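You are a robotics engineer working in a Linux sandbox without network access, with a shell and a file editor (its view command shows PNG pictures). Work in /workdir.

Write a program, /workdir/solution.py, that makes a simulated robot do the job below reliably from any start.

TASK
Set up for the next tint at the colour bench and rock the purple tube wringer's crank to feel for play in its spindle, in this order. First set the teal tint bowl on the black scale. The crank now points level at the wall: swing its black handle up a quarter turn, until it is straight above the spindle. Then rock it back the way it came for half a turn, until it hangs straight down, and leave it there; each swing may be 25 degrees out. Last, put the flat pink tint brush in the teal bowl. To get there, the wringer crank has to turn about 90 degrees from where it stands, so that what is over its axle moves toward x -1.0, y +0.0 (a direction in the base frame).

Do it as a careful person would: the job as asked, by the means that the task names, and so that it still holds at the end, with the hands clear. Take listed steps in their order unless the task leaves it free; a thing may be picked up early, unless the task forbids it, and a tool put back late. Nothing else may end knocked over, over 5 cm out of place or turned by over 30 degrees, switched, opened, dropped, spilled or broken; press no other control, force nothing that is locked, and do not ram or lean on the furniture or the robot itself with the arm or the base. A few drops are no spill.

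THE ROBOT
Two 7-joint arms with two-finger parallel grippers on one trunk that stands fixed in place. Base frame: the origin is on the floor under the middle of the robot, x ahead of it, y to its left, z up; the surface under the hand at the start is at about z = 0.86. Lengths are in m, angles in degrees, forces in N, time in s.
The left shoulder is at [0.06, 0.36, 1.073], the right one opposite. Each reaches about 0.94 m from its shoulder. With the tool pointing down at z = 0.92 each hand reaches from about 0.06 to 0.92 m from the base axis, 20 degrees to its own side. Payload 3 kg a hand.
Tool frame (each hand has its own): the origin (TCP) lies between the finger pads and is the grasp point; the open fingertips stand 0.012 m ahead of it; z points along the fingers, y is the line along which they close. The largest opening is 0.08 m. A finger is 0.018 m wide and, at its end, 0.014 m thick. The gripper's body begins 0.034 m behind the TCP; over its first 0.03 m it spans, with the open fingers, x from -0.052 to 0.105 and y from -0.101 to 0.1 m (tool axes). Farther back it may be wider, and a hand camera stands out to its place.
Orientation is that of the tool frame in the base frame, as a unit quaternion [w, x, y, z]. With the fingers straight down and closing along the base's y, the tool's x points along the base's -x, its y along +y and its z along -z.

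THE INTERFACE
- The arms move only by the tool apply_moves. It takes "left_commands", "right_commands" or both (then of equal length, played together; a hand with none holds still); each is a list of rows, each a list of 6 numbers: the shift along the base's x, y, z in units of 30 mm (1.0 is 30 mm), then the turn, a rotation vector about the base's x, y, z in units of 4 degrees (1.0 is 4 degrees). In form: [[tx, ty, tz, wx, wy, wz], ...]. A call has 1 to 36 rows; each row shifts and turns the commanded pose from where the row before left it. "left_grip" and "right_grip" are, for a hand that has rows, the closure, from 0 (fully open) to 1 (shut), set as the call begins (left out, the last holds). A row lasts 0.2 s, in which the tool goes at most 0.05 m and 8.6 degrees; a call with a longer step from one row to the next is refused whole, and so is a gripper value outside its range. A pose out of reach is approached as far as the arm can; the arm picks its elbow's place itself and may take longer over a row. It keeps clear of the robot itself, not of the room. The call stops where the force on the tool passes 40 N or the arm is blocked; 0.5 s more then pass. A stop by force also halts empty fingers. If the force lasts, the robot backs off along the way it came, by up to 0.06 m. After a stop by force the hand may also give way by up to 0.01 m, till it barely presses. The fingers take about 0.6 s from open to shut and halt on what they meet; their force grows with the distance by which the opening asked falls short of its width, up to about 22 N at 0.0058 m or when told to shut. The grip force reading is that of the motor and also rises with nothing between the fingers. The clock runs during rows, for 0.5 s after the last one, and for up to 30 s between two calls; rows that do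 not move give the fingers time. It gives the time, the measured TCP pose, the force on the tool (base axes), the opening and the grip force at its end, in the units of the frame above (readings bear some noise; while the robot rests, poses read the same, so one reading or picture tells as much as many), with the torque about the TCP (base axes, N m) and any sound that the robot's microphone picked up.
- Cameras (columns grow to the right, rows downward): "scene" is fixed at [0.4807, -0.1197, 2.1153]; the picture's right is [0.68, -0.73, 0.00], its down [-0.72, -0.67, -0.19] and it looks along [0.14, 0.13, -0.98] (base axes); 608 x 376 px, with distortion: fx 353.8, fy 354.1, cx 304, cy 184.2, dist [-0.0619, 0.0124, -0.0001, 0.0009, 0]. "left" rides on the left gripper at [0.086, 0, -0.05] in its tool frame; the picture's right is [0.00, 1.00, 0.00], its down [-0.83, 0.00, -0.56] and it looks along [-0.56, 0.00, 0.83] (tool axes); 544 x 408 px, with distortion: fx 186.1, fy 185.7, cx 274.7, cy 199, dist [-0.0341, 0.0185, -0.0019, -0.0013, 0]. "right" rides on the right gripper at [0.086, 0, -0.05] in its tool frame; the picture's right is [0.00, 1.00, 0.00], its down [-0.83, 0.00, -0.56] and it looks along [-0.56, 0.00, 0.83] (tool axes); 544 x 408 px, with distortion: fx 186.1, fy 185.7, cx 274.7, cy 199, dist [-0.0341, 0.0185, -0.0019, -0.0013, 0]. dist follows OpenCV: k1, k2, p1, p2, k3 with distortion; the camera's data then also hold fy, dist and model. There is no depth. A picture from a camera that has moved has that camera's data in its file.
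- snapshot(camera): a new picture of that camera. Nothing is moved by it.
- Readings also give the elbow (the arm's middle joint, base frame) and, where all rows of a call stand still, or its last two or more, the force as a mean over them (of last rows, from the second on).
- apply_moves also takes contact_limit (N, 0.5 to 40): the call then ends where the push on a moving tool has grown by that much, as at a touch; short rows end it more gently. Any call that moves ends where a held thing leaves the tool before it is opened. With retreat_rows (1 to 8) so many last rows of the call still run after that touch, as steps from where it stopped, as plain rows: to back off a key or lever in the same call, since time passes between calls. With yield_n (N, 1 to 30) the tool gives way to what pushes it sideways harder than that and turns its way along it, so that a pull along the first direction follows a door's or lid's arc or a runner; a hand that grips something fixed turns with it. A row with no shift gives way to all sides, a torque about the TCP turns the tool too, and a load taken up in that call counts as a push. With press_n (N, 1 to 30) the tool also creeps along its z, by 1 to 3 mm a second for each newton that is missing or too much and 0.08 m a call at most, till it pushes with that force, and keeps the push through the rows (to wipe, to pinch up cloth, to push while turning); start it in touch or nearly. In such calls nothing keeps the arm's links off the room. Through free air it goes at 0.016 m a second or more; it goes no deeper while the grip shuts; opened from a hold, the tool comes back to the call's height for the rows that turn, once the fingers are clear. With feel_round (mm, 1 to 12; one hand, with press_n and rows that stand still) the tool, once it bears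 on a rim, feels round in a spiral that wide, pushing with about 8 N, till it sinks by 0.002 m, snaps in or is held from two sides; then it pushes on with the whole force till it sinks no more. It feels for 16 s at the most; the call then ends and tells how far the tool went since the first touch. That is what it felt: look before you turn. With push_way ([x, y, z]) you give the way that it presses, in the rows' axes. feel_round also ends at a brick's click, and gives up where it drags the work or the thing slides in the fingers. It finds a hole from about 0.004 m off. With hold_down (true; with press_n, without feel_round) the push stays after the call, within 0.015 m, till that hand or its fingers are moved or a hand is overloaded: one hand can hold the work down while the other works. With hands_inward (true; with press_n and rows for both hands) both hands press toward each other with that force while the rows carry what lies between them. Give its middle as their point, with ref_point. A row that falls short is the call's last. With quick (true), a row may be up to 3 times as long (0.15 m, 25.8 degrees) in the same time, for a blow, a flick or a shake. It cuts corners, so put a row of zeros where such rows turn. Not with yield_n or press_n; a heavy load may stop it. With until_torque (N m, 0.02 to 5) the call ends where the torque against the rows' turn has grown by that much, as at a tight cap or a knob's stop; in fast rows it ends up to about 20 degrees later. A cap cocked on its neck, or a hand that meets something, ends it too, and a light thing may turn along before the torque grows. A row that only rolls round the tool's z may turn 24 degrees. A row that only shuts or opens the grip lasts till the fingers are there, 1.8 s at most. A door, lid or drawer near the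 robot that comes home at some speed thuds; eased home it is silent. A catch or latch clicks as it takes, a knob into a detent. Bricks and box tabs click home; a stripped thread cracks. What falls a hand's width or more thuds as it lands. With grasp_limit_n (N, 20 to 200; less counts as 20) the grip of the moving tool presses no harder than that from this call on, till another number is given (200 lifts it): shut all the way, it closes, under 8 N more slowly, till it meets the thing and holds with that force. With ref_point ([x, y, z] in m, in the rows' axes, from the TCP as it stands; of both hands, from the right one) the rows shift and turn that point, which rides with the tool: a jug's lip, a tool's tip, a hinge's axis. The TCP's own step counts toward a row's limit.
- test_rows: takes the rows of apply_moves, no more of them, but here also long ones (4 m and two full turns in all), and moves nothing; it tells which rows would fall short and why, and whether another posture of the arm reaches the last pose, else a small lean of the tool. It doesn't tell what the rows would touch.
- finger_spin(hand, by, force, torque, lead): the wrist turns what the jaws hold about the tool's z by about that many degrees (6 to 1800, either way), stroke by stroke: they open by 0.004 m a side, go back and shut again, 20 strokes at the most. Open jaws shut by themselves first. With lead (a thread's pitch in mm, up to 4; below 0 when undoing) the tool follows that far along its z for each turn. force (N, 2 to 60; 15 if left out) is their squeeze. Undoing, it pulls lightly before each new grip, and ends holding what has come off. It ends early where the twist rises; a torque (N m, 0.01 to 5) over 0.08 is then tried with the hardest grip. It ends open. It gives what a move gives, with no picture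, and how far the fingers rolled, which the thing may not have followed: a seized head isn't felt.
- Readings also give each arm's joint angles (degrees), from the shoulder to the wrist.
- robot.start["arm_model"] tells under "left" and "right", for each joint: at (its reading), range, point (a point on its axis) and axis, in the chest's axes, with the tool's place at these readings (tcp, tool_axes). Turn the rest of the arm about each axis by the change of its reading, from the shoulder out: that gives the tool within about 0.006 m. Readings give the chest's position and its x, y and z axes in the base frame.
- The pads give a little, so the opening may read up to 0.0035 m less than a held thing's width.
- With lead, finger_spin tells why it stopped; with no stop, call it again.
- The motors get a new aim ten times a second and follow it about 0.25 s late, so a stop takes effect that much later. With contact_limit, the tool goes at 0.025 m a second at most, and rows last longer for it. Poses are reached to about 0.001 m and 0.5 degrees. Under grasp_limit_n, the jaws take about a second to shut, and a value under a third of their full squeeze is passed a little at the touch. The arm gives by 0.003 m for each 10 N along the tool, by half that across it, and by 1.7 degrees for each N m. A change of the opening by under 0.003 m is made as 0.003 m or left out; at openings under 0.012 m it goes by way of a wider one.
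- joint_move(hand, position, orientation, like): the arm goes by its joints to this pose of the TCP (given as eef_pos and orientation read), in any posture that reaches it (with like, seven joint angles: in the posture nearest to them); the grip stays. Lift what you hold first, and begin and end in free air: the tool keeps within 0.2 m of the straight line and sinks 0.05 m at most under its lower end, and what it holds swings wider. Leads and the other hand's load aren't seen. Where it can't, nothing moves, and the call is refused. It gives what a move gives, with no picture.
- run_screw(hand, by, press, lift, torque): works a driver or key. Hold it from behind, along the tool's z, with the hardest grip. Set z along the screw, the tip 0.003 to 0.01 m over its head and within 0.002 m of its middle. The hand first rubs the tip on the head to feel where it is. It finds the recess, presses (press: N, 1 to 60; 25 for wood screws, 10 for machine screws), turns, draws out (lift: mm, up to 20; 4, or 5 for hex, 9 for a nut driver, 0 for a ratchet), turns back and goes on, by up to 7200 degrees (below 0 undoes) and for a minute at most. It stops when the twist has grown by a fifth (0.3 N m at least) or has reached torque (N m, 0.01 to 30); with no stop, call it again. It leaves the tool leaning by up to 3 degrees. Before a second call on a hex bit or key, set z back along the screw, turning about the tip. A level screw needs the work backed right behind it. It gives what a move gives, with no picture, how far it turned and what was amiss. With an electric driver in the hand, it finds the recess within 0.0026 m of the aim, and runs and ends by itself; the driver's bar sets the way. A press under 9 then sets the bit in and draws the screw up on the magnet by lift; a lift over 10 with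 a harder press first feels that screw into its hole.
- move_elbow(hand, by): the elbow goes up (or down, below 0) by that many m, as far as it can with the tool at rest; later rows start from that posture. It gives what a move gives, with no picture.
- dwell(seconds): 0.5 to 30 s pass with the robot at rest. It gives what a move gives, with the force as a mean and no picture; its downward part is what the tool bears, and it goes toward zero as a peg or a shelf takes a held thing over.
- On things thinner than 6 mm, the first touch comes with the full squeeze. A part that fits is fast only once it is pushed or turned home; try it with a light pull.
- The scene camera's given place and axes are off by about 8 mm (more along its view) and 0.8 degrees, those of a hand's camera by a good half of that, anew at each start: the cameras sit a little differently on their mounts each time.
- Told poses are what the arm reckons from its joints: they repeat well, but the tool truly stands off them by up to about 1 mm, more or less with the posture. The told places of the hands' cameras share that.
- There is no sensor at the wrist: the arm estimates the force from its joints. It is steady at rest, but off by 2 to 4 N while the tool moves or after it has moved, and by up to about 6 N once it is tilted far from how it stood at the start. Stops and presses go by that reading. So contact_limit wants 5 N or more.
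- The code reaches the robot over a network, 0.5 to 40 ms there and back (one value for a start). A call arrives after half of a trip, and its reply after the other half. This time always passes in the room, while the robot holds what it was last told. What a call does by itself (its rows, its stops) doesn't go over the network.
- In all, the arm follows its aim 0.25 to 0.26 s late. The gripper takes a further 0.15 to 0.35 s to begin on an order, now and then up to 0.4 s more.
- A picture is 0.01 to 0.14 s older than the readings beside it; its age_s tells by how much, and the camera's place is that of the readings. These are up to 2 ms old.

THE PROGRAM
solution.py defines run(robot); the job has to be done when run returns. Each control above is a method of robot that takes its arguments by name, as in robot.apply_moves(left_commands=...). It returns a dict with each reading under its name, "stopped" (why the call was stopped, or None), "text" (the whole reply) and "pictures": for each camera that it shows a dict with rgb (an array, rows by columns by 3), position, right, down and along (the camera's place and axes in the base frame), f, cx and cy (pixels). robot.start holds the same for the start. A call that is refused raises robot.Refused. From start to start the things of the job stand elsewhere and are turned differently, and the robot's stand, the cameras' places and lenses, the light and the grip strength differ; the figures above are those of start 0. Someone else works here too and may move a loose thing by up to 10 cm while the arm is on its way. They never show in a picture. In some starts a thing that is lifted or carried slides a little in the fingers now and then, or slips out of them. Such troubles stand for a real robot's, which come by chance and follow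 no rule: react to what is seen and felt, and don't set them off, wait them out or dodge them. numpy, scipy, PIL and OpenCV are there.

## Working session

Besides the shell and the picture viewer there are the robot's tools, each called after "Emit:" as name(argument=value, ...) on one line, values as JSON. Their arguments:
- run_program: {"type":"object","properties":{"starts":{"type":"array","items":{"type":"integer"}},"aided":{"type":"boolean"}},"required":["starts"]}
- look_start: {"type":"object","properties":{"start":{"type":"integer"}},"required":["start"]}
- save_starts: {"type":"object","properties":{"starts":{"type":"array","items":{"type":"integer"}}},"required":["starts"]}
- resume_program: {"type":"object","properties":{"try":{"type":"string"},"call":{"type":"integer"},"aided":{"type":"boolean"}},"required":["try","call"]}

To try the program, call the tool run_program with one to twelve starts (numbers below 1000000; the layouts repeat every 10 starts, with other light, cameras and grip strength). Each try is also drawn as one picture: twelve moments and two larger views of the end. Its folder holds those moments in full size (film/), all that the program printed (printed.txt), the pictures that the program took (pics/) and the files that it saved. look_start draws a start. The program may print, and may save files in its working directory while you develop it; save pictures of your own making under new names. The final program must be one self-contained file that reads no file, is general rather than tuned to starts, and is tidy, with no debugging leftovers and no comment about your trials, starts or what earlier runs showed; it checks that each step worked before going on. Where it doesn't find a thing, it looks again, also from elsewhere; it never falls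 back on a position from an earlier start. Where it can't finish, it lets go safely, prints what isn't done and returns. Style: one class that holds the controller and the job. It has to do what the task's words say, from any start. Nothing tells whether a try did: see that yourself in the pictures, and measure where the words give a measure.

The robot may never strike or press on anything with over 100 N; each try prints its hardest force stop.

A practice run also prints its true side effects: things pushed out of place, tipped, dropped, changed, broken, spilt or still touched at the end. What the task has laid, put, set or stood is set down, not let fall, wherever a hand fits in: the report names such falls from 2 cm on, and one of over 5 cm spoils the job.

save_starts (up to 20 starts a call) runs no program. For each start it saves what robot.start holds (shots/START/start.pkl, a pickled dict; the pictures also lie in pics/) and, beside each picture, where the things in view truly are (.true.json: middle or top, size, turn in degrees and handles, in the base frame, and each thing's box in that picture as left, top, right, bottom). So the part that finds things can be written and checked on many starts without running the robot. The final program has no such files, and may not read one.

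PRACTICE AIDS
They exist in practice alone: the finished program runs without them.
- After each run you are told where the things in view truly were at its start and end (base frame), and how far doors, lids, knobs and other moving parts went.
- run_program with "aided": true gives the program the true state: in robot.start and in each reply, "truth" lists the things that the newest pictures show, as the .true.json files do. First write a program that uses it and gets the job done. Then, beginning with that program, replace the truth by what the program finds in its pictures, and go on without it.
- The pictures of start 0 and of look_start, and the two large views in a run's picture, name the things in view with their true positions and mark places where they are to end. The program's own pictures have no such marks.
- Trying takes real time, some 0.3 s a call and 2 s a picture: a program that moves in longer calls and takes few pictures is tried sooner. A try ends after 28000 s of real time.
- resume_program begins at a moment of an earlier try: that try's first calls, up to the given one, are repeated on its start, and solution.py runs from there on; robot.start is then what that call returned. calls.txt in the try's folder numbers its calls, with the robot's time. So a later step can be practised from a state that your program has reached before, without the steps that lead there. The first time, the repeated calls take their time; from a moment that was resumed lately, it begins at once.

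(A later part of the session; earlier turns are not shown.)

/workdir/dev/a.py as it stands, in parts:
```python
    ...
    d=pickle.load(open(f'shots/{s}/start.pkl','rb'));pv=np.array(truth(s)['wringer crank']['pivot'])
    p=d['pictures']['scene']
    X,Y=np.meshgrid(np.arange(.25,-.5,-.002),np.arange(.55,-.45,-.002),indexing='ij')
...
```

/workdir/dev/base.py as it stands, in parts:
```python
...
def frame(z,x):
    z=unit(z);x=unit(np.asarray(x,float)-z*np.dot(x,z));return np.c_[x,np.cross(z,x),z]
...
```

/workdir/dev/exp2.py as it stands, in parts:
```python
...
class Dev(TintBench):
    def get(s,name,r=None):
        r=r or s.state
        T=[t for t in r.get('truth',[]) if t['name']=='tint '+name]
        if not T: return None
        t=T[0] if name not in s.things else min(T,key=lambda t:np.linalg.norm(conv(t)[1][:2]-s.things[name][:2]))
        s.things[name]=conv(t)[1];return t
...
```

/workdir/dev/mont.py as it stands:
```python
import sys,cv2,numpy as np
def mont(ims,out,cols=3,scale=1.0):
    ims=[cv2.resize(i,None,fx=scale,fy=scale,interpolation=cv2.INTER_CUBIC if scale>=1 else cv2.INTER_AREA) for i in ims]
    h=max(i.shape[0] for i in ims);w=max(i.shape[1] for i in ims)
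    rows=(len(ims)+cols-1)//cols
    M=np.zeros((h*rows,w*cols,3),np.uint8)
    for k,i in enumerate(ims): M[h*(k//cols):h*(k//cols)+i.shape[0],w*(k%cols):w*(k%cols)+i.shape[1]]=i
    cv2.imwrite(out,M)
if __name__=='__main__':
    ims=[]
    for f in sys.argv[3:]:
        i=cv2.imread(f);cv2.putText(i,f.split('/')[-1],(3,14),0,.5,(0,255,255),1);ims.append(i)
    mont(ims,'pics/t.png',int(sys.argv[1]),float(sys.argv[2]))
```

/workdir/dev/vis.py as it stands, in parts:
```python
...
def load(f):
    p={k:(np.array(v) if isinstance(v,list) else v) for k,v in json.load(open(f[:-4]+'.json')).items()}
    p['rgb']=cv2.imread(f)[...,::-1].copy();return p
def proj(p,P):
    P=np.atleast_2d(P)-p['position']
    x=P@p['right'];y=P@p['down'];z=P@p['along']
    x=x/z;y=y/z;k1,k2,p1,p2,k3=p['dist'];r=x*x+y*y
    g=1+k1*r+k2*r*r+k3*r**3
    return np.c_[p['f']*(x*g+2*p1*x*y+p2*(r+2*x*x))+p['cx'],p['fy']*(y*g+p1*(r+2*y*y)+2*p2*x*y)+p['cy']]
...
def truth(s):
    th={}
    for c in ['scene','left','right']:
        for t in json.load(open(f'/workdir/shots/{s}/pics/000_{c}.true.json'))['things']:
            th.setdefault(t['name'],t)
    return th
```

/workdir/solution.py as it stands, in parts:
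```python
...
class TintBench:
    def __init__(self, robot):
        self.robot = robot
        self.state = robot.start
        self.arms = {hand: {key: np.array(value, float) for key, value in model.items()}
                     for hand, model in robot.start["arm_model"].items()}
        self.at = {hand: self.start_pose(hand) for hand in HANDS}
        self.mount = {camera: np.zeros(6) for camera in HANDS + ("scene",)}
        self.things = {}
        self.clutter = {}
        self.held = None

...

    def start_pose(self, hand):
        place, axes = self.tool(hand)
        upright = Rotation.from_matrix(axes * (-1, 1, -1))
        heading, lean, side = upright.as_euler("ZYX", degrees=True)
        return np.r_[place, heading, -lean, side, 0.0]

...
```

View /workdir/pics/t.png

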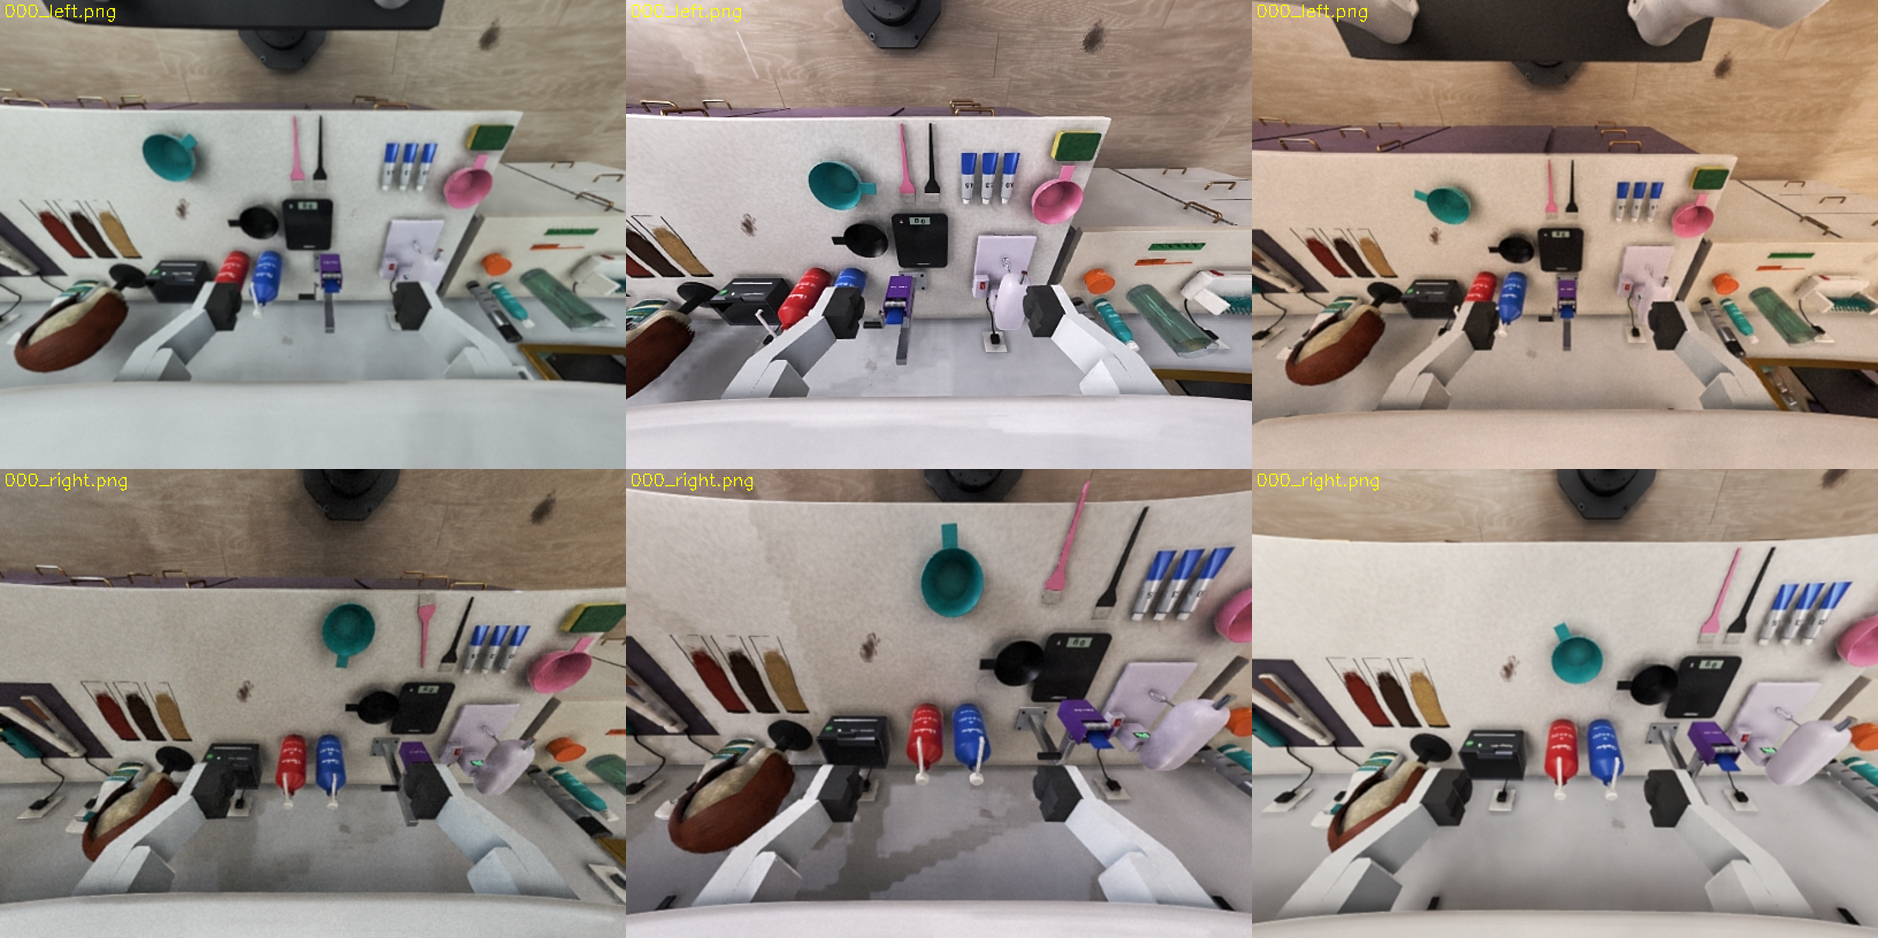

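```bash
cd /workdir; python3 - <<'E'
import pickle
print({(c,p.get('model'),p['rgb'].shape,round(p['f'])) for s in range(20) for c,p in pickle.load(open(f'/workdir/shots/{s}/start.pkl','rb'))['pictures'].items()})
E
mkdir -p dev/old; cp dev/p?_*.py dev/old/
cat > dev/p0_head.py <<'E'
"""Colour bench: teal bowl onto the scale, rock the wringer's crank, pink brush into the bowl.

A pose is (x, y, z, heading, pitch, side, last), in m and degrees.
  Tool:   the fingers point down, are spun about their own axis by `last`, leaned sideways,
          leaned forward and turned to the heading.
  Thing:  the origin lies on its underside (for the wringer: on its spindle); `last` is the
          crank's angle, from level at the wall upward.
Things are found by fitting their outlines to the pictures. Each way is chosen among many by
its clearance and by the strain on the arm.
"""
import itertools

import cv2
import numpy as np
from scipy import ndimage
from scipy.spatial.transform import Rotation

HANDS = ("left", "right")
SIDE = {"left": 1.0, "right": -1.0}
FULL_OPEN = 0.08
OPENING = {"bowl": 0.052, "brush": 0.036, "handle": 0.046}
GRIPPED = {"bowl": (0.024, 0.036), "brush": (0.006, 0.018), "handle": (0.011, 0.024)}
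ATTEMPTS = 7

# The bowl heads from its tab to its middle, the brush from its tail to its bristles, the scale
# from its display to its pan, and the wringer from its head to its post.
BENCH_Z = 0.86
RIM_R, RIM_Z, FOOT_R = 0.0657, 0.056, 0.041
BOWL_WALL = ((FOOT_R, 0.0), (0.056, 0.026), (RIM_R, RIM_Z))
TAB_R, TAB_END, TAB_HALF, TAB_Z = 0.085, 0.1, 0.0143, 0.052
BRUSH_TIP, BRUSH_Z, BRUSH_SLOPE, BRUSH_INSIDE = 0.105, 0.006, 23.0, 0.112
BRUSH_HEAD = ((0.073, 0.022), (0.052, 0.022), (0.032, 0.0075))
BRUSH_HANDLE = ((0.05, 0.0075), (-0.04, 0.0058), (-0.105, 0.0036))
SCALE_Z, SCALE_FRONT, SCALE_BACK, SCALE_HALF = 0.018, -0.13, 0.085, 0.0825
SPINDLE_Z, CRANK_R, HANDLE_R, HANDLE_SPAN = 0.248, 0.048, 0.0085, (-0.0625, -0.0155)
HEAD_LOW, HEAD_HIGH = (-0.041, 0.003, -0.09), (0.003, 0.061, 0.01)
CRANK_UP, CRANK_DOWN = 92.0, -86.0

# Hue range, least saturation and least chroma, after balancing a picture on its grey parts.
COLOURS = {"bowl": (165, 198, 0.3, 0.11), "brush": (312, 358, 0.2, 0.18), "wringer": (246, 295, 0.33, 0.07)}
DARK = 0.33
GOOD_MATCH = 0.6

# The map of the bench, and the heights in it: (height probed, height assumed for what is there).
MAP_LOW, MAP_CELL, MAP_SHAPE = (0.15, -0.7), 0.004, (240, 350)
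FLAT_THINGS, LOW_THINGS, TALL_THINGS = 0.008, 0.02, 0.058
MAP_LEVELS = ((0.003, FLAT_THINGS), (0.014, LOW_THINGS), (0.045, TALL_THINGS))

# The hand in the tool frame; balls are (x, y, z, radius) round its body, camera and wrist.
FINGER_AHEAD, FINGER_HALF = 0.012, 0.009
PAD_LOW, PAD_HIGH = (-0.0088, 0.0, -0.0062), (0.0088, 0.0085, 0.0118)
HAND_BALLS = np.array(
    [(x, y, z, 0.022) for x, z in ((-0.03, -0.055), (0.01, -0.055), (0.0, -0.09))
     for y in np.linspace(-0.08, 0.08, 7)]
    + [(0.09, 0.0, -0.06, 0.02), (0.055, 0.0, -0.08, 0.015)]
    + [(0.043, y, -0.125, 0.028) for y in (-0.043, 0.043)]
    + [(0.0, 0.0, z, 0.048) for z in (-0.12, -0.16, -0.2, -0.25)])


class TintBench:
    def __init__(self, robot):
        self.robot = robot
        self.state = robot.start
        self.arms = {hand: {key: np.array(value, float) for key, value in model.items()}
                     for hand, model in robot.start["arm_model"].items()}
        self.at = {hand: self.start_pose(hand) for hand in HANDS}
        self.mounts = {camera: np.zeros(3) for camera in (*HANDS, "scene")}
        self.things = {}
        self.clutter = {}

E
cat > dev/p1_geom.py <<'E'
    # ------------------------------------------------------------------ geometry

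    @staticmethod
    def turn(axis, degrees):
        """Rotation matrices about one unit axis, for any array of angles."""
        angle = np.radians(np.asarray(degrees, float))[..., None, None]
        x, y, z = axis
        cross = np.array([[0, -z, y], [z, 0, -x], [-y, x, 0]])
        return np.eye(3) + np.sin(angle) * cross + (1 - np.cos(angle)) * (cross @ cross)

    @classmethod
    def thing_axes(cls, pose):
        return cls.turn((0, 0, 1), pose[..., 3]) @ cls.turn((0, -1, 0), pose[..., 4]) @ cls.turn((1, 0, 0), pose[..., 5])

    @classmethod
    def tool_axes(cls, pose):
        return cls.thing_axes(pose) @ cls.turn((0, 0, 1), pose[..., 6]) * (-1, 1, -1)

    @staticmethod
    def pose(place, heading=0.0, pitch=0.0, side=0.0, last=0.0):
        return np.array([*place, heading, pitch, side, last], float)

    @classmethod
    def placed(cls, pose, points):
        """Points of a thing's own frame in the base frame."""
        return np.asarray(points) @ cls.thing_axes(pose).T + pose[:3]

    @classmethod
    def local(cls, pose, points):
        """Points of the base frame in a thing's own frame."""
        return (points - pose[:3]) @ cls.thing_axes(pose)

    @staticmethod
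    def wrapped(degrees, middle=0.0):
        return (degrees - middle + 180) % 360 - 180 + middle

    @staticmethod
    def shifted(pose, by):
        return np.concatenate([pose[:3] + by, pose[3:]])

    @classmethod
    def apart(cls, a, b):
        """How far the ends of a thing move from one pose to another."""
        ends = ((-0.09, 0, 0), (0.06, 0, 0))
        return np.linalg.norm(cls.placed(a, ends) - cls.placed(b, ends), axis=1).max()

    @staticmethod
    def ring(radius, z, count=32):
        angle = np.linspace(0, 2 * np.pi, count, endpoint=False)
        return np.column_stack([radius * np.cos(angle), radius * np.sin(angle), np.full(count, z)])

    @staticmethod
    def box(low, high):
        return np.array(list(itertools.product(*zip(low, high))))

    @staticmethod
    def handle_place(angle, along):
        """A point on the axis of the crank's handle, in the wringer's frame."""
        angle = np.radians(angle)
        return np.array([CRANK_R * np.cos(angle), along, CRANK_R * np.sin(angle)])

    # ------------------------------------------------------------------ moving

    def tool(self, hand):
        """The measured place and axes of a hand's tool."""
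        w, x, y, z = self.state[hand + "_orientation"]
        return np.array(self.state[hand + "_eef_pos"]), Rotation.from_quat([x, y, z, w]).as_matrix()

    def start_pose(self, hand):
        place, axes = self.tool(hand)
        heading, lean, side = Rotation.from_matrix(axes * (-1, 1, -1)).as_euler("ZYX", degrees=True)
        return self.pose(place, heading, -lean, side)

    def width(self, hand):
        return self.state[hand + "_gripper_width"]

    def rows(self, place, axes, poses):
        """The rows that lead from a place and axes through these poses."""
        places = np.vstack([place, poses[:, :3]])
        frames = np.concatenate([axes[None], self.tool_axes(poses)])
        turns = Rotation.from_matrix(frames[1:] @ frames[:-1].transpose(0, 2, 1))
        return np.c_[np.diff(places, axis=0) / 0.03, turns.as_rotvec(degrees=True) / 4].tolist()

    def steps(self, keys, shift, swing):
        """Poses along the key poses, at most that far and that many degrees apart."""
        poses = []
        for a, b in zip(keys[:-1], keys[1:]):
            frames = self.tool_axes(np.linspace(a, b, 25))
            turns = Rotation.from_matrix(frames[1:] @ frames[:-1].transpose(0, 2, 1))
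            angle = 24 * np.degrees(turns.magnitude().max())
            count = int(max(np.linalg.norm(b[:3] - a[:3]) / shift, angle / swing)) + 1
            poses.extend(np.linspace(a, b, count + 1)[1:])
        return np.array(poses)

    def move(self, hand, keys, pace=1.0, loaded=False, **options):
        """Moves through the key poses; tells whether the hand came to the last one unstopped.

        A loaded hand is bent off its aim, so its rows go on from the aim and not from the reading.
        """
        path = self.steps([self.at[hand], *keys], 0.036 * pace, 6.5 * pace ** 0.5)
        for part in np.array_split(path, (len(path) - 1) // 34 + 1):
            origin = (self.at[hand][:3], self.tool_axes(self.at[hand])) if loaded else self.tool(hand)
            rows = self.rows(*origin, part) + [[0.0] * 6] * 2
            self.state = self.robot.apply_moves(**{hand + "_commands": rows}, **options)
            place, axes = self.tool(hand)
            tried = np.vstack([self.at[hand], part])
            miss = (np.linalg.norm(tried[:, :3] - place, axis=1)
                    + 0.1 * np.linalg.norm(self.tool_axes(tried) - axes, axis=(1, 2)))
            if self.state["stopped"] or miss[-1] > 0.02:
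                self.at[hand] = np.r_[place, tried[miss.argmin(), 3:]]
                print(f"The {hand} hand stopped short: {self.state['stopped'] or 'out of reach'}")
                return False
            self.at[hand] = part[-1]
        return True

    def set_width(self, hand, width):
        closure = float(np.clip(1 - width / FULL_OPEN, 0, 1))
        self.state = self.robot.apply_moves(**{hand + "_commands": [[0.0] * 6], hand + "_grip": closure})

    def holding(self, hand, name):
        low, high = GRIPPED[name]
        return low < self.width(hand) < high

    def rest_pose(self, hand):
        """Out of the other arm's way, with the camera on the bench."""
        return self.pose((0.38, 0.46 * SIDE[hand], 1.24), -40 * SIDE[hand], 20)

E
cat > dev/p4_see.py <<'E'
    # ------------------------------------------------------------------ seeing

    def view(self, camera, picture):
        """A picture without its distortion: masks by colour, and what the hand hides."""
        lens = np.array([[picture["f"], 0, picture["cx"]],
                         [0, picture.get("fy", picture["f"]), picture["cy"]], [0, 0, 1]])
        distortion = np.array(picture.get("dist", np.zeros(5)), float)
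        rgb = cv2.GaussianBlur(cv2.undistort(np.float32(picture["rgb"]), lens, distortion), (0, 0), 0.6) + 1
        for tint in (0.3, 0.12):
            top = rgb.max(2)
            grey = (top - rgb.min(2) < tint * top) & (top >= np.percentile(top, 40))
            rgb /= np.median(rgb[grey] if grey.any() else rgb.reshape(-1, 3), 0)
        hue, saturation, value = cv2.split(cv2.cvtColor(rgb, cv2.COLOR_RGB2HSV))
        masks = {name: (low < hue) & (hue < high) & (saturation > least) & (saturation * value > chroma)
                 for name, (low, high, least, chroma) in COLOURS.items()}
        masks["scale"] = masks["handle"] = masks["pads"] = (value < DARK) & ~masks["wringer"] & ~masks["bowl"]
        masks["bench"] = (saturation < 0.2) & (value > 0.45)
        view = {"camera": camera, "lens": lens, "masks": masks, "place": np.array(picture["position"]),
                "axes": np.array([picture[key] for key in ("right", "down", "along")]),
                "error": 5 if camera == "scene" else 2,
                "hidden": cv2.undistort(np.ones(value.shape, np.float32), lens, distortion) < 0.99}
        if camera in HANDS:
            view["tool"], view["width"] = self.tool(camera), self.width(camera)
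            self.hide_hand(view)
        return view

    def look(self, camera):
        return self.view(camera, self.robot.snapshot(camera=camera)["pictures"][camera])

    def hide_hand(self, view):
        finger = np.vstack([self.box((-0.0095, -0.0005, -0.007), (0.0095, 0.0135, 0.0125)),
                            self.box((-0.011, 0.004, -0.036), (0.011, 0.028, -0.034))]) + (0, view["width"] / 2, 0)
        parts = [finger, finger * (1, -1, 1), self.box((-0.03, -0.1, -0.06), (0.033, 0.1, -0.034))]
        place, axes = view["tool"]
        view["blind"] = view.get("blind", view["hidden"])
        view["hidden"] = view["blind"] | self.silhouette(view, [part @ axes.T + place for part in parts])

    def project(self, view, points):
        seen = ((points - view["place"]) @ view["axes"].T - self.mounts[view["camera"]]) @ view["lens"].T
        return np.float32(np.clip(seen[..., :2] / np.maximum(seen[..., 2:], 1e-3), -3e4, 3e4))

    def silhouette(self, view, parts):
        drawn = np.zeros(view["hidden"].shape, np.uint8)
        for part in parts:
            cv2.fillConvexPoly(drawn, cv2.convexHull(np.int32(8 * self.project(view, part))), 1, shift=3)
        return drawn > 0

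    @staticmethod
    def grown(mask, by):
        return cv2.dilate(np.uint8(mask), cv2.getStructuringElement(cv2.MORPH_ELLIPSE, (2 * by + 1,) * 2)) > 0

    def parts(self, name, pose):
        """The convex parts of what shows of a thing in its colour, as points in the base frame."""
        if name == "bowl":
            parts = [np.vstack([self.ring(*level) for level in BOWL_WALL]),
                     self.box((-TAB_END, -TAB_HALF, TAB_Z - 0.002), (-0.06, TAB_HALF, TAB_Z + 0.002))]
        elif name == "brush":
            parts = [[(x, sign * y, z) for x, y in part for sign in (-1, 1) for z in (0.001, BRUSH_Z)]
                     for part in (BRUSH_HEAD, BRUSH_HANDLE)]
        elif name == "scale":
            corners = self.box((SCALE_FRONT + 0.015, 0.015 - SCALE_HALF, 0.003), (SCALE_BACK - 0.015, SCALE_HALF - 0.015, SCALE_Z))
            parts = [(corners[:, None] + self.ring(0.015, 0, 12)).reshape(-1, 3)]
        elif name == "wringer":
            parts = [self.box(HEAD_LOW, HEAD_HIGH)]
        elif name == "handle":
            disc = self.ring(HANDLE_R, 0, 16)[:, (0, 2, 1)]
            parts = [np.vstack([disc + self.handle_place(pose[6], along) for along in HANDLE_SPAN])]
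        else:
            parts = [(self.box(PAD_LOW, PAD_HIGH) + (0, FULL_OPEN / 2, 0)) * (-1, sign, -1) for sign in (-1, 1)]
        axes = self.thing_axes(pose)
        return [np.array(part) @ axes.T + pose[:3] for part in parts]

    def outline(self, view, name, pose):
        """The pixels on the edge of a thing's colour near where it is expected."""
        mask = view["masks"][name]
        near = self.grown(self.silhouette(view, self.parts(name, pose)), 20) & ~self.grown(view["hidden"], 2)
        down, across = np.argwhere((mask[1:] != mask[:-1]) & near[1:]), np.argwhere((mask[:, 1:] != mask[:, :-1]) & near[:, 1:])
        pixels = np.vstack([down + (0.5, 0), across + (0, 0.5)])[:, ::-1]
        return pixels[::len(pixels) // 500 + 1]

    def beyond(self, view, parts, pixels):
        """How far these pixels lie outside the parts' silhouette."""
        distances = []
        for part in parts:
            corners = np.float64(cv2.convexHull(self.project(view, part))[:, 0])
            normals = (np.roll(corners, -1, 0) - corners)[:, ::-1] * (1, -1)
            normals /= np.linalg.norm(normals, axis=1, keepdims=True) + 1e-9
            distances.append((pixels @ normals.T - (corners * normals).sum(1)).max(1))
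        return np.min(distances, 0)

    def fit(self, names, guess, spread, views):
        """The pose whose outlines suit the views best; spread is how far each number may be off."""
        sights = [(name, view, self.outline(view, name, guess)) for name in names for view in views]
        moves = np.diag(spread)[np.flatnonzero(spread)]
        moved = np.zeros(len(moves))
        for reach in (12, 8, 6, 4, 3, 2, 1.5, 1.5, 1.5):
            pose = guess + moved @ moves
            shapes = {name: [self.parts(name, near) for near in (pose, *(pose + 0.02 * moves))] for name in names}
            normal, pull = np.eye(len(moves)), moved.copy()
            for name, view, pixels in sights:
                misses = np.array([self.beyond(view, parts, pixels) for parts in shapes[name]]) * 2 / view["error"]
                slopes = (misses[1:] - misses[0]) / 0.02
                weighed = slopes * 20 / max(len(pixels), 80) / (1 + (misses[0] / reach) ** 2) ** 2
                normal += weighed @ slopes.T
                pull += weighed @ misses[0]
            moved -= np.linalg.solve(normal, pull)
        return guess + moved @ moves

    def match(self, name, pose, views):
        """Near 1 where the thing's colour fills its silhouette and ends there, in the two best views."""
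        scores = []
        for view in views:
            shown = ~view["hidden"]
            drawn = [self.silhouette(view, [part]) for part in self.parts(name, pose)]
            whole = np.any(drawn, 0)
            if (whole & shown).sum() > max(0.3 * whole.sum(), 25):
                mask, error = view["masks"][name], view["error"]
                near = self.grown(mask, error)
                filled = np.mean([near[part & shown].mean() for part in drawn if (part & shown).any()])
                around = self.grown(whole, error + 4) & ~self.grown(whole, error + 1) & shown
                scores.append(filled - (mask & around).sum() / max(around.sum(), 1))
        return np.mean(sorted(scores)[-2:]) if scores else 0.0

    @staticmethod
    def map_points(height):
        rows, columns = np.indices(MAP_SHAPE)
        return np.dstack([MAP_LOW[0] + MAP_CELL * rows, MAP_LOW[1] + MAP_CELL * columns,
                          np.full(MAP_SHAPE, BENCH_Z + height)])

    def mapped(self, view, mask, height):
        """A mask laid on the bench's map at some height: 1 in it, -1 beside it and 0 where unseen."""
        signs = np.float32(np.where(view["hidden"], 0, np.where(mask, 1, -1)))
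        return cv2.remap(signs, self.project(view, self.map_points(height)), None, cv2.INTER_LINEAR)

    def guesses(self, name, views):
        """The level poses on the bench that look most like the thing."""
        height, origin = {"bowl": (TAB_Z, 0), "brush": (BRUSH_Z, 0), "scale": (SCALE_Z, 0),
                          "wringer": (SPINDLE_Z - 0.04, SPINDLE_Z)}[name]
        headings = np.arange(-180, 180, 10) if name in ("bowl", "brush") else np.arange(-40, 41, 10) * (name == "scale")
        seen = sum(self.mapped(view, view["masks"][name], height) for view in views)
        scores = []
        for heading in headings:
            shape = np.zeros((91, 91), np.uint8)
            for part in self.parts(name, self.pose((0, 0, 0), heading)):
                cv2.fillConvexPoly(shape, cv2.convexHull(np.int32(part[:, 1::-1] / MAP_CELL + 45.5)), 1)
            around = self.grown(shape, 5) & ~self.grown(shape, 2)
            scores.append(cv2.filter2D(seen, -1, shape / shape.sum() - around / around.sum()))
        best, points = np.max(scores, 0), self.map_points(origin)
        if name == "scale":
            best *= np.linalg.norm(points[..., :2] - self.things["wringer"][:2], axis=2) < 0.25
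        peaks = [tuple(cell) for cell in np.argwhere((best == ndimage.maximum_filter(best, 21)) & (best > 0.2))]
        return [self.pose(points[cell], headings[np.argmax([score[cell] for score in scores])])
                for cell in sorted(peaks, key=lambda cell: -best[cell])[:3]]

    def calibrate(self, views):
        """Finds how a hand's camera sits on its mount, from the open finger pads in its views."""
        view = dict(views[0], hidden=views[0]["blind"], masks={"pads": np.all([v["masks"]["pads"] for v in views], 0)})
        told = self.pose(view["tool"][0], *self.angles(view["tool"][1]))
        seen = self.fit(["pads"], told, (0.005, 0.005, 0.005, 0, 0, 0, 0), [view])
        if self.match("pads", seen, [view]) > GOOD_MATCH:
            self.mounts[view["camera"]] += view["axes"] @ (told - seen)[:3]
            for view in views:
                self.hide_hand(view)

    def map_clutter(self, views):
        """Maps the distance to whatever else stands on the bench: what no view sees past."""
        known = [part for name in ("bowl", "brush", "scale") for part in self.parts(name, self.things[name])]
        bare = [self.mapped(view, view["masks"]["bench"], 0) > 0.5 for view in views]
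        patches, _ = ndimage.label(ndimage.binary_opening(np.any(bare, 0), iterations=2))
        around = patches[tuple(slice(max(cell - 40, 0), cell + 40) for cell in self.cells(self.things["scale"]))]
        top = np.argwhere(patches == np.bincount(around.ravel(), around.ravel() > 0).argmax())
        bench = cv2.fillConvexPoly(np.zeros(MAP_SHAPE, np.uint8), cv2.convexHull(np.int32(top[:, ::-1])), 1)
        for probed, height in MAP_LEVELS:
            layers = np.array([self.mapped(view, view["masks"]["bench"] | self.grown(self.silhouette(view, known), 3), probed)
                               for view in views])
            taken = ndimage.binary_opening((layers.max(0) < 0.5) & (layers.min(0) < -0.5) & (bench > 0), np.ones((2, 2)))
            self.clutter[height] = ndimage.distance_transform_edt(~taken) * MAP_CELL

    @staticmethod
    def cells(points):
        return np.clip(((points[..., :2] - MAP_LOW) / MAP_CELL).round().astype(int), 0, np.subtract(MAP_SHAPE, 1))

E
python3 - <<'E'
import re
s=open('/workdir/dev/p1_geom.py').read()
s=s.replace('''    def start_pose(self, hand):
        place, axes = self.tool(hand)
        heading, lean, side = Rotation.from_matrix(axes * (-1, 1, -1)).as_euler("ZYX", degrees=True)
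        return self.pose(place, heading, -lean, side)
''','''    def unspun(self, place, axes):
        """The tool pose of a place and axes."""
        heading, lean, side = Rotation.from_matrix(axes * (-1, 1, -1)).as_euler("ZYX", degrees=True)
        return self.pose(place, heading, -lean, side)
''')
open('/workdir/dev/p1_geom.py','w').write(s)
s=open('/workdir/dev/p0_head.py').read().replace('self.start_pose(hand)','self.unspun(*self.tool(hand))');open('/workdir/dev/p0_head.py','w').write(s)
s=open('/workdir/dev/p4_see.py').read().replace('self.pose(view["tool"][0], *self.angles(view["tool"][1]))','self.unspun(*view["tool"])');open('/workdir/dev/p4_see.py','w').write(s)
E
cat > dev/truthconv.py <<'E'
def conv(t):
    n=t['name']
    if n=='tint bowl':
        c=np.array(t['centre']);a=np.radians(t['yaw'])
        return 'bowl',np.r_[c[0]-.0172*np.cos(a),c[1]-.0172*np.sin(a),t['foot_top_z'][0],(t['yaw']+360)%360-180,0,0,0]
    if n=='tint brush': return 'brush',np.r_[t['centre'][:2],t['centre'][2]-.0035,t['yaw'],0,0,0]
    if n=='kitchen scale pan': return 'scale',np.r_[t['top'][:2],t['top'][2]-.018,t['yaw']+90,0,0,0]
    if n=='wringer crank': return 'wringer',np.r_[t['pivot'],0,0,0,t['now']-90]
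E
cat > dev/t_survey.py <<'E'
import sys,time,pickle,numpy as np
sys.path.insert(0,'dev')
from vis import truth,mont
exec(''.join(open(f'dev/{n}.py').read() for n in ('p0_head','p1_geom','p4_see')))
exec(open('dev/truthconv.py').read())
class R: pass
np.set_printoptions(precision=1,suppress=True,linewidth=160)
ims=[]
for s in range(20):
    r=R();r.start=pickle.load(open(f'shots/{s}/start.pkl','rb'));b=TintBench(r);t0=time.time()
    V={c:b.view(c,p) for c,p in r.start['pictures'].items()}
    for h in HANDS:b.calibrate([V[h]])
    T=dict(c for c in map(conv,truth(s).values()) if c)
    o=f'{s:2d} {b.mounts["left"]*1e3}{b.mounts["right"]*1e3}'
    views=list(V.values())
    for n in('wringer','scale','bowl','brush'):
        F=[b.fit([n],g,(.03,.03,0,3 if n=='wringer' else 20,0,0,0),views) for g in b.guesses(n,views)]
        M=[b.match(n,p,views) for p in F]
        p=F[np.argmax(M)];b.things[n]=p
        e=p-T[n];o+=f' | {n[:2]} {e[0]*1e3:3.0f} {e[1]*1e3:3.0f} {b.wrapped(e[3]):3.0f} '+','.join(f'{m:.2f}' for m in M)
    b.map_clutter([V[h] for h in HANDS])
    ims.append(np.uint8(np.dstack([255*(d>0) for d in b.clutter.values()]))[::-1,::-1])
    print(o,round(time.time()-t0,1))
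mont(ims,'pics/t.png',5,1)
E
python3 dev/t_survey.py
```

```text
{('right', 'radial', (408, 544, 3), 186), ('left', 'radial', (408, 544, 3), 186), ('scene', 'radial', (376, 608, 3), 336), ('scene', 'radial', (376, 608, 3), 443), ('scene', 'radial', (376, 608, 3), 461), ('scene', 'radial', (376, 608, 3), 409), ('scene', 'radial', (376, 608, 3), 393), ('scene', 'radial', (376, 608, 3), 354), ('scene', 'radial', (376, 608, 3), 398), ('scene', 'radial', (376, 608, 3), 421), ('scene', 'radial', (376, 608, 3), 382), ('scene', 'radial', (376, 608, 3), 450), ('scene', 'radial', (376, 608, 3), 440), ('scene', 'radial', (376, 608, 3), 379), ('scene', 'radial', (376, 608, 3), 360), ('scene', 'radial', (376, 608, 3), 353), ('scene', 'radial', (376, 608, 3), 484), ('scene', 'radial', (376, 608, 3), 407)}
 0 [ 3.6 -0.2  4.9][1.7 3.6 0.4] | wr   3   2   2 0.95,0.00,0.00 | sc  13  -1   2 0.90,0.51 | bo   3   2  -0 1.00,0.00,0.00 | br   5   1  -2 0.98,0.66,0.62 1.0
 1 [-0.8  2.3 -8. ][-3.6  1.  -2.6] | wr  -6   0   0 0.86,0.00,0.00 | sc   3   0   2 0.87,0.51 | bo  -3   4   1 1.00,0.00,0.00 | br  -3   5  -1 0.99,0.71,0.62 0.9
 2 [-2.2  6.  -3.7][0. 0. 0.] | wr   9  -4  -2 0.88,0.00,0.00 | sc  11  -5   0 0.92,0.52,-0.03 | bo   4  -5   1 1.00,0.00,0.00 | br   6  -5  -0 1.00,0.53,0.51 1.0
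 3 [-2.4 -0.9 -9.8][0.4 0.  0.1] | wr  -1  -2  -3 0.87,0.00,0.00 | sc   4  -3   1 0.86,0.57,0.07 | bo   0  -2  -0 1.00,0.00,0.00 | br   0  -2  -0 1.00,0.61,0.60 1.0
 4 [1.9 0.9 2.2][0. 0. 0.] | wr  -7   6   2 0.78,0.00,0.00 | sc   6   7   1 0.93,0.49,0.05 | bo  -2   8   1 1.00,0.00,0.00 | br   1   7   1 1.00,0.45,0.46 1.0
 5 [0. 0. 0.][0. 0. 0.] | wr   1   8   3 0.92,0.00,0.00 | sc  10   3   2 0.89,0.53 | bo   2   8  -1 1.00,0.00,0.00 | br   2   3  -0 1.00,0.73,0.58 0.9
 6 [  1.8   0.6 -10.4][ 1.5  3.5 -9.2] | wr   4   5   1 0.91,0.00,0.00 | sc   6   3   1 0.92,0.57 | bo   2   4   1 1.00,0.00,0.00 | br   0   1   1 1.00,0.52,0.59 0.9
 7 [-0.4  4.1 -5.8][-2.1  3.4  0.3] | wr   8  -4  -1 0.86,0.00,0.00 | sc   8  -4   1 0.92,0.50 | bo   2  -4  -0 1.00,0.00,0.00 | br  -1  -4   0 1.00,0.61,0.54 0.9
 8 [-2.6  3.6  1.8][4.4 3.4 5.1] | wr  -2  -5  -3 0.73,0.02,0.00 | sc   2  -6   0 0.88,0.47,-0.02 | bo  -5  -4   1 0.98,0.00,0.00 | br  -9  -5  -0 0.95,0.63,0.49 1.0
 9 [ 4.5  1.7 -0.2][1.4 3.4 2.5] | wr   1  -5   0 0.84,0.00,0.00 | sc  12  -8   1 0.88,0.50 | bo   1  -4  -1 1.00,0.00,0.00 | br   5  -8   2 0.98,0.61,0.53 1.0
10 [-0.3  5.1  1.7][0. 0. 0.] | wr   2  -1   2 0.88,0.00,0.00 | sc   5  -2   0 0.92,0.48,-0.06 | bo  -3  -3  -1 1.00,0.00,0.00 | br  -1  -3  -0 1.00,0.60,0.58 1.0
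11 [-0.4  0.8  2.2][ 2.  -4.8  0.3] | wr  11   5   4 0.80,0.00,0.00 | sc  15   1   0 0.91,0.50 | bo   4   3   1 1.00,0.00,0.00 | br   9   2  -0 1.00,0.59,0.74 1.0
12 [ 0.1 -2.2  1.8][ 4.3 -0.5  4. ] | wr   7  -1  -2 0.77,0.22,0.00 | sc  12  -4   0 0.91,0.55,0.07 | bo   3  -3   1 1.00,0.00,0.00 | br   5  -2   0 1.00,0.54,0.57 1.0
13 [-2.   2.7 -5.3][-2.   3.7  1. ] | wr  -3  -1  -2 0.78,0.00,0.00 | sc   3   0   0 0.87,0.48 | bo  -2   1  -0 1.00,0.00,0.00 | br  -1   2   0 1.00,0.61,0.53 1.0
14 [3.9 2.4 2.3][ 1.2  3.9 -3.9] | wr   0   0  -2 0.80,0.00,0.00 | sc   8   2  -0 0.89,0.48 | bo   1   3   1 0.99,0.00,0.00 | br   1   4   0 1.00,0.63,0.59 1.0
15 [0. 0. 0.][ 1.6  3.7 10. ] | wr   2  -4  -2 0.90,0.00,0.00 | sc   5  -5   1 0.92,0.52 | bo  -2  -5  -0 1.00,0.00,0.00 | br  -1  -3  -1 1.00,0.63,0.64 0.9
16 [ 1.1  1.5 -2.8][5.1 2.7 3. ] | wr   1  -1   3 0.71,0.00,0.00 | sc   8   3   1 0.87,0.54 | bo  -0   2  -0 0.98,0.00,0.00 | br   1   5   0 0.92,0.61,0.52 0.9
17 [ 3.1  1.  -4.6][ 0.5  2.4 -6.2] | wr   1  -3   1 0.89,0.85,0.00 | sc   7  -5   1 0.92,0.53,0.45 | bo  -3  -3  -1 1.00,0.00,0.00 | br  -5  -3  -2 0.99,0.53,0.56 1.0
18 [-5.5 -0.9 -3.9][ 0.5  0.9 -6.6] | wr  -1  -2  -3 0.84,0.00,0.00 | sc   5  -2   0 0.92,0.49 | bo   1  -1  -0 1.00,0.00,0.00 | br  -4  -3   0 1.00,0.59,0.51 0.9
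19 [0.6 3.4 5.6][0. 0. 0.] | wr   0  -4  -2 0.80,0.00,0.00 | sc   9  -7   2 0.92,0.50 | bo   1  -4  -0 1.00,0.00,0.00 | br   4  -6  -1 1.00,0.57,0.59 0.9
```

```bash
cd /workdir; cp pics/t.png pics/t1.png; cat > dev/t_pads.py <<'E'
import sys,time,pickle,numpy as np
sys.path.insert(0,'dev')
from vis import truth,mont
exec(''.join(open(f'dev/{n}.py').read() for n in ('p0_head','p1_geom','p4_see')))
class R: pass
def und(p):
    K=np.array([[p['f'],0,p['cx']],[0,p['fy'],p['cy']],[0,0,1]]);return cv2.undistort(p['rgb'],K,np.array(p['dist']))
ims=[]
for s,h in((0,'left'),(2,'right'),(5,'left'),(6,'left'),(15,'right'),(19,'right')):
    r=R();r.start=pickle.load(open(f'shots/{s}/start.pkl','rb'));b=TintBench(r)
    p=r.start['pictures'][h];v=b.view(h,p);GOOD_MATCH=-1;b.calibrate([v])
    im=und(p)[...,::-1];S=3;x0,y0=110,225
    im=cv2.resize((255*(im[y0:y0+130,x0:x0+320]/255.)**.7).astype(np.uint8),None,fx=S,fy=S,interpolation=cv2.INTER_CUBIC)
    told=b.unspun(*v['tool'])
    for q in b.outline(dict(v,hidden=v['blind']),'pads',told): cv2.circle(im,tuple(np.int32((q-[x0,y0]+.5)*S)),1,(0,0,255),-1)
    for part in b.parts('pads',told): cv2.polylines(im,[np.int32((cv2.convexHull(b.project(v,part))-[x0,y0]+.5)*S)],True,(0,255,0))
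    H=cv2.resize(np.uint8(v['hidden'][y0:y0+130,x0:x0+320]),None,fx=S,fy=S,interpolation=0)
    cv2.drawContours(im,cv2.findContours(H,1,1)[0],-1,(255,255,0))
    ims.append(im)
mont(ims,'pics/t.png',2,1)
E
python3 dev/t_pads.py
```

```text
(no output)
```

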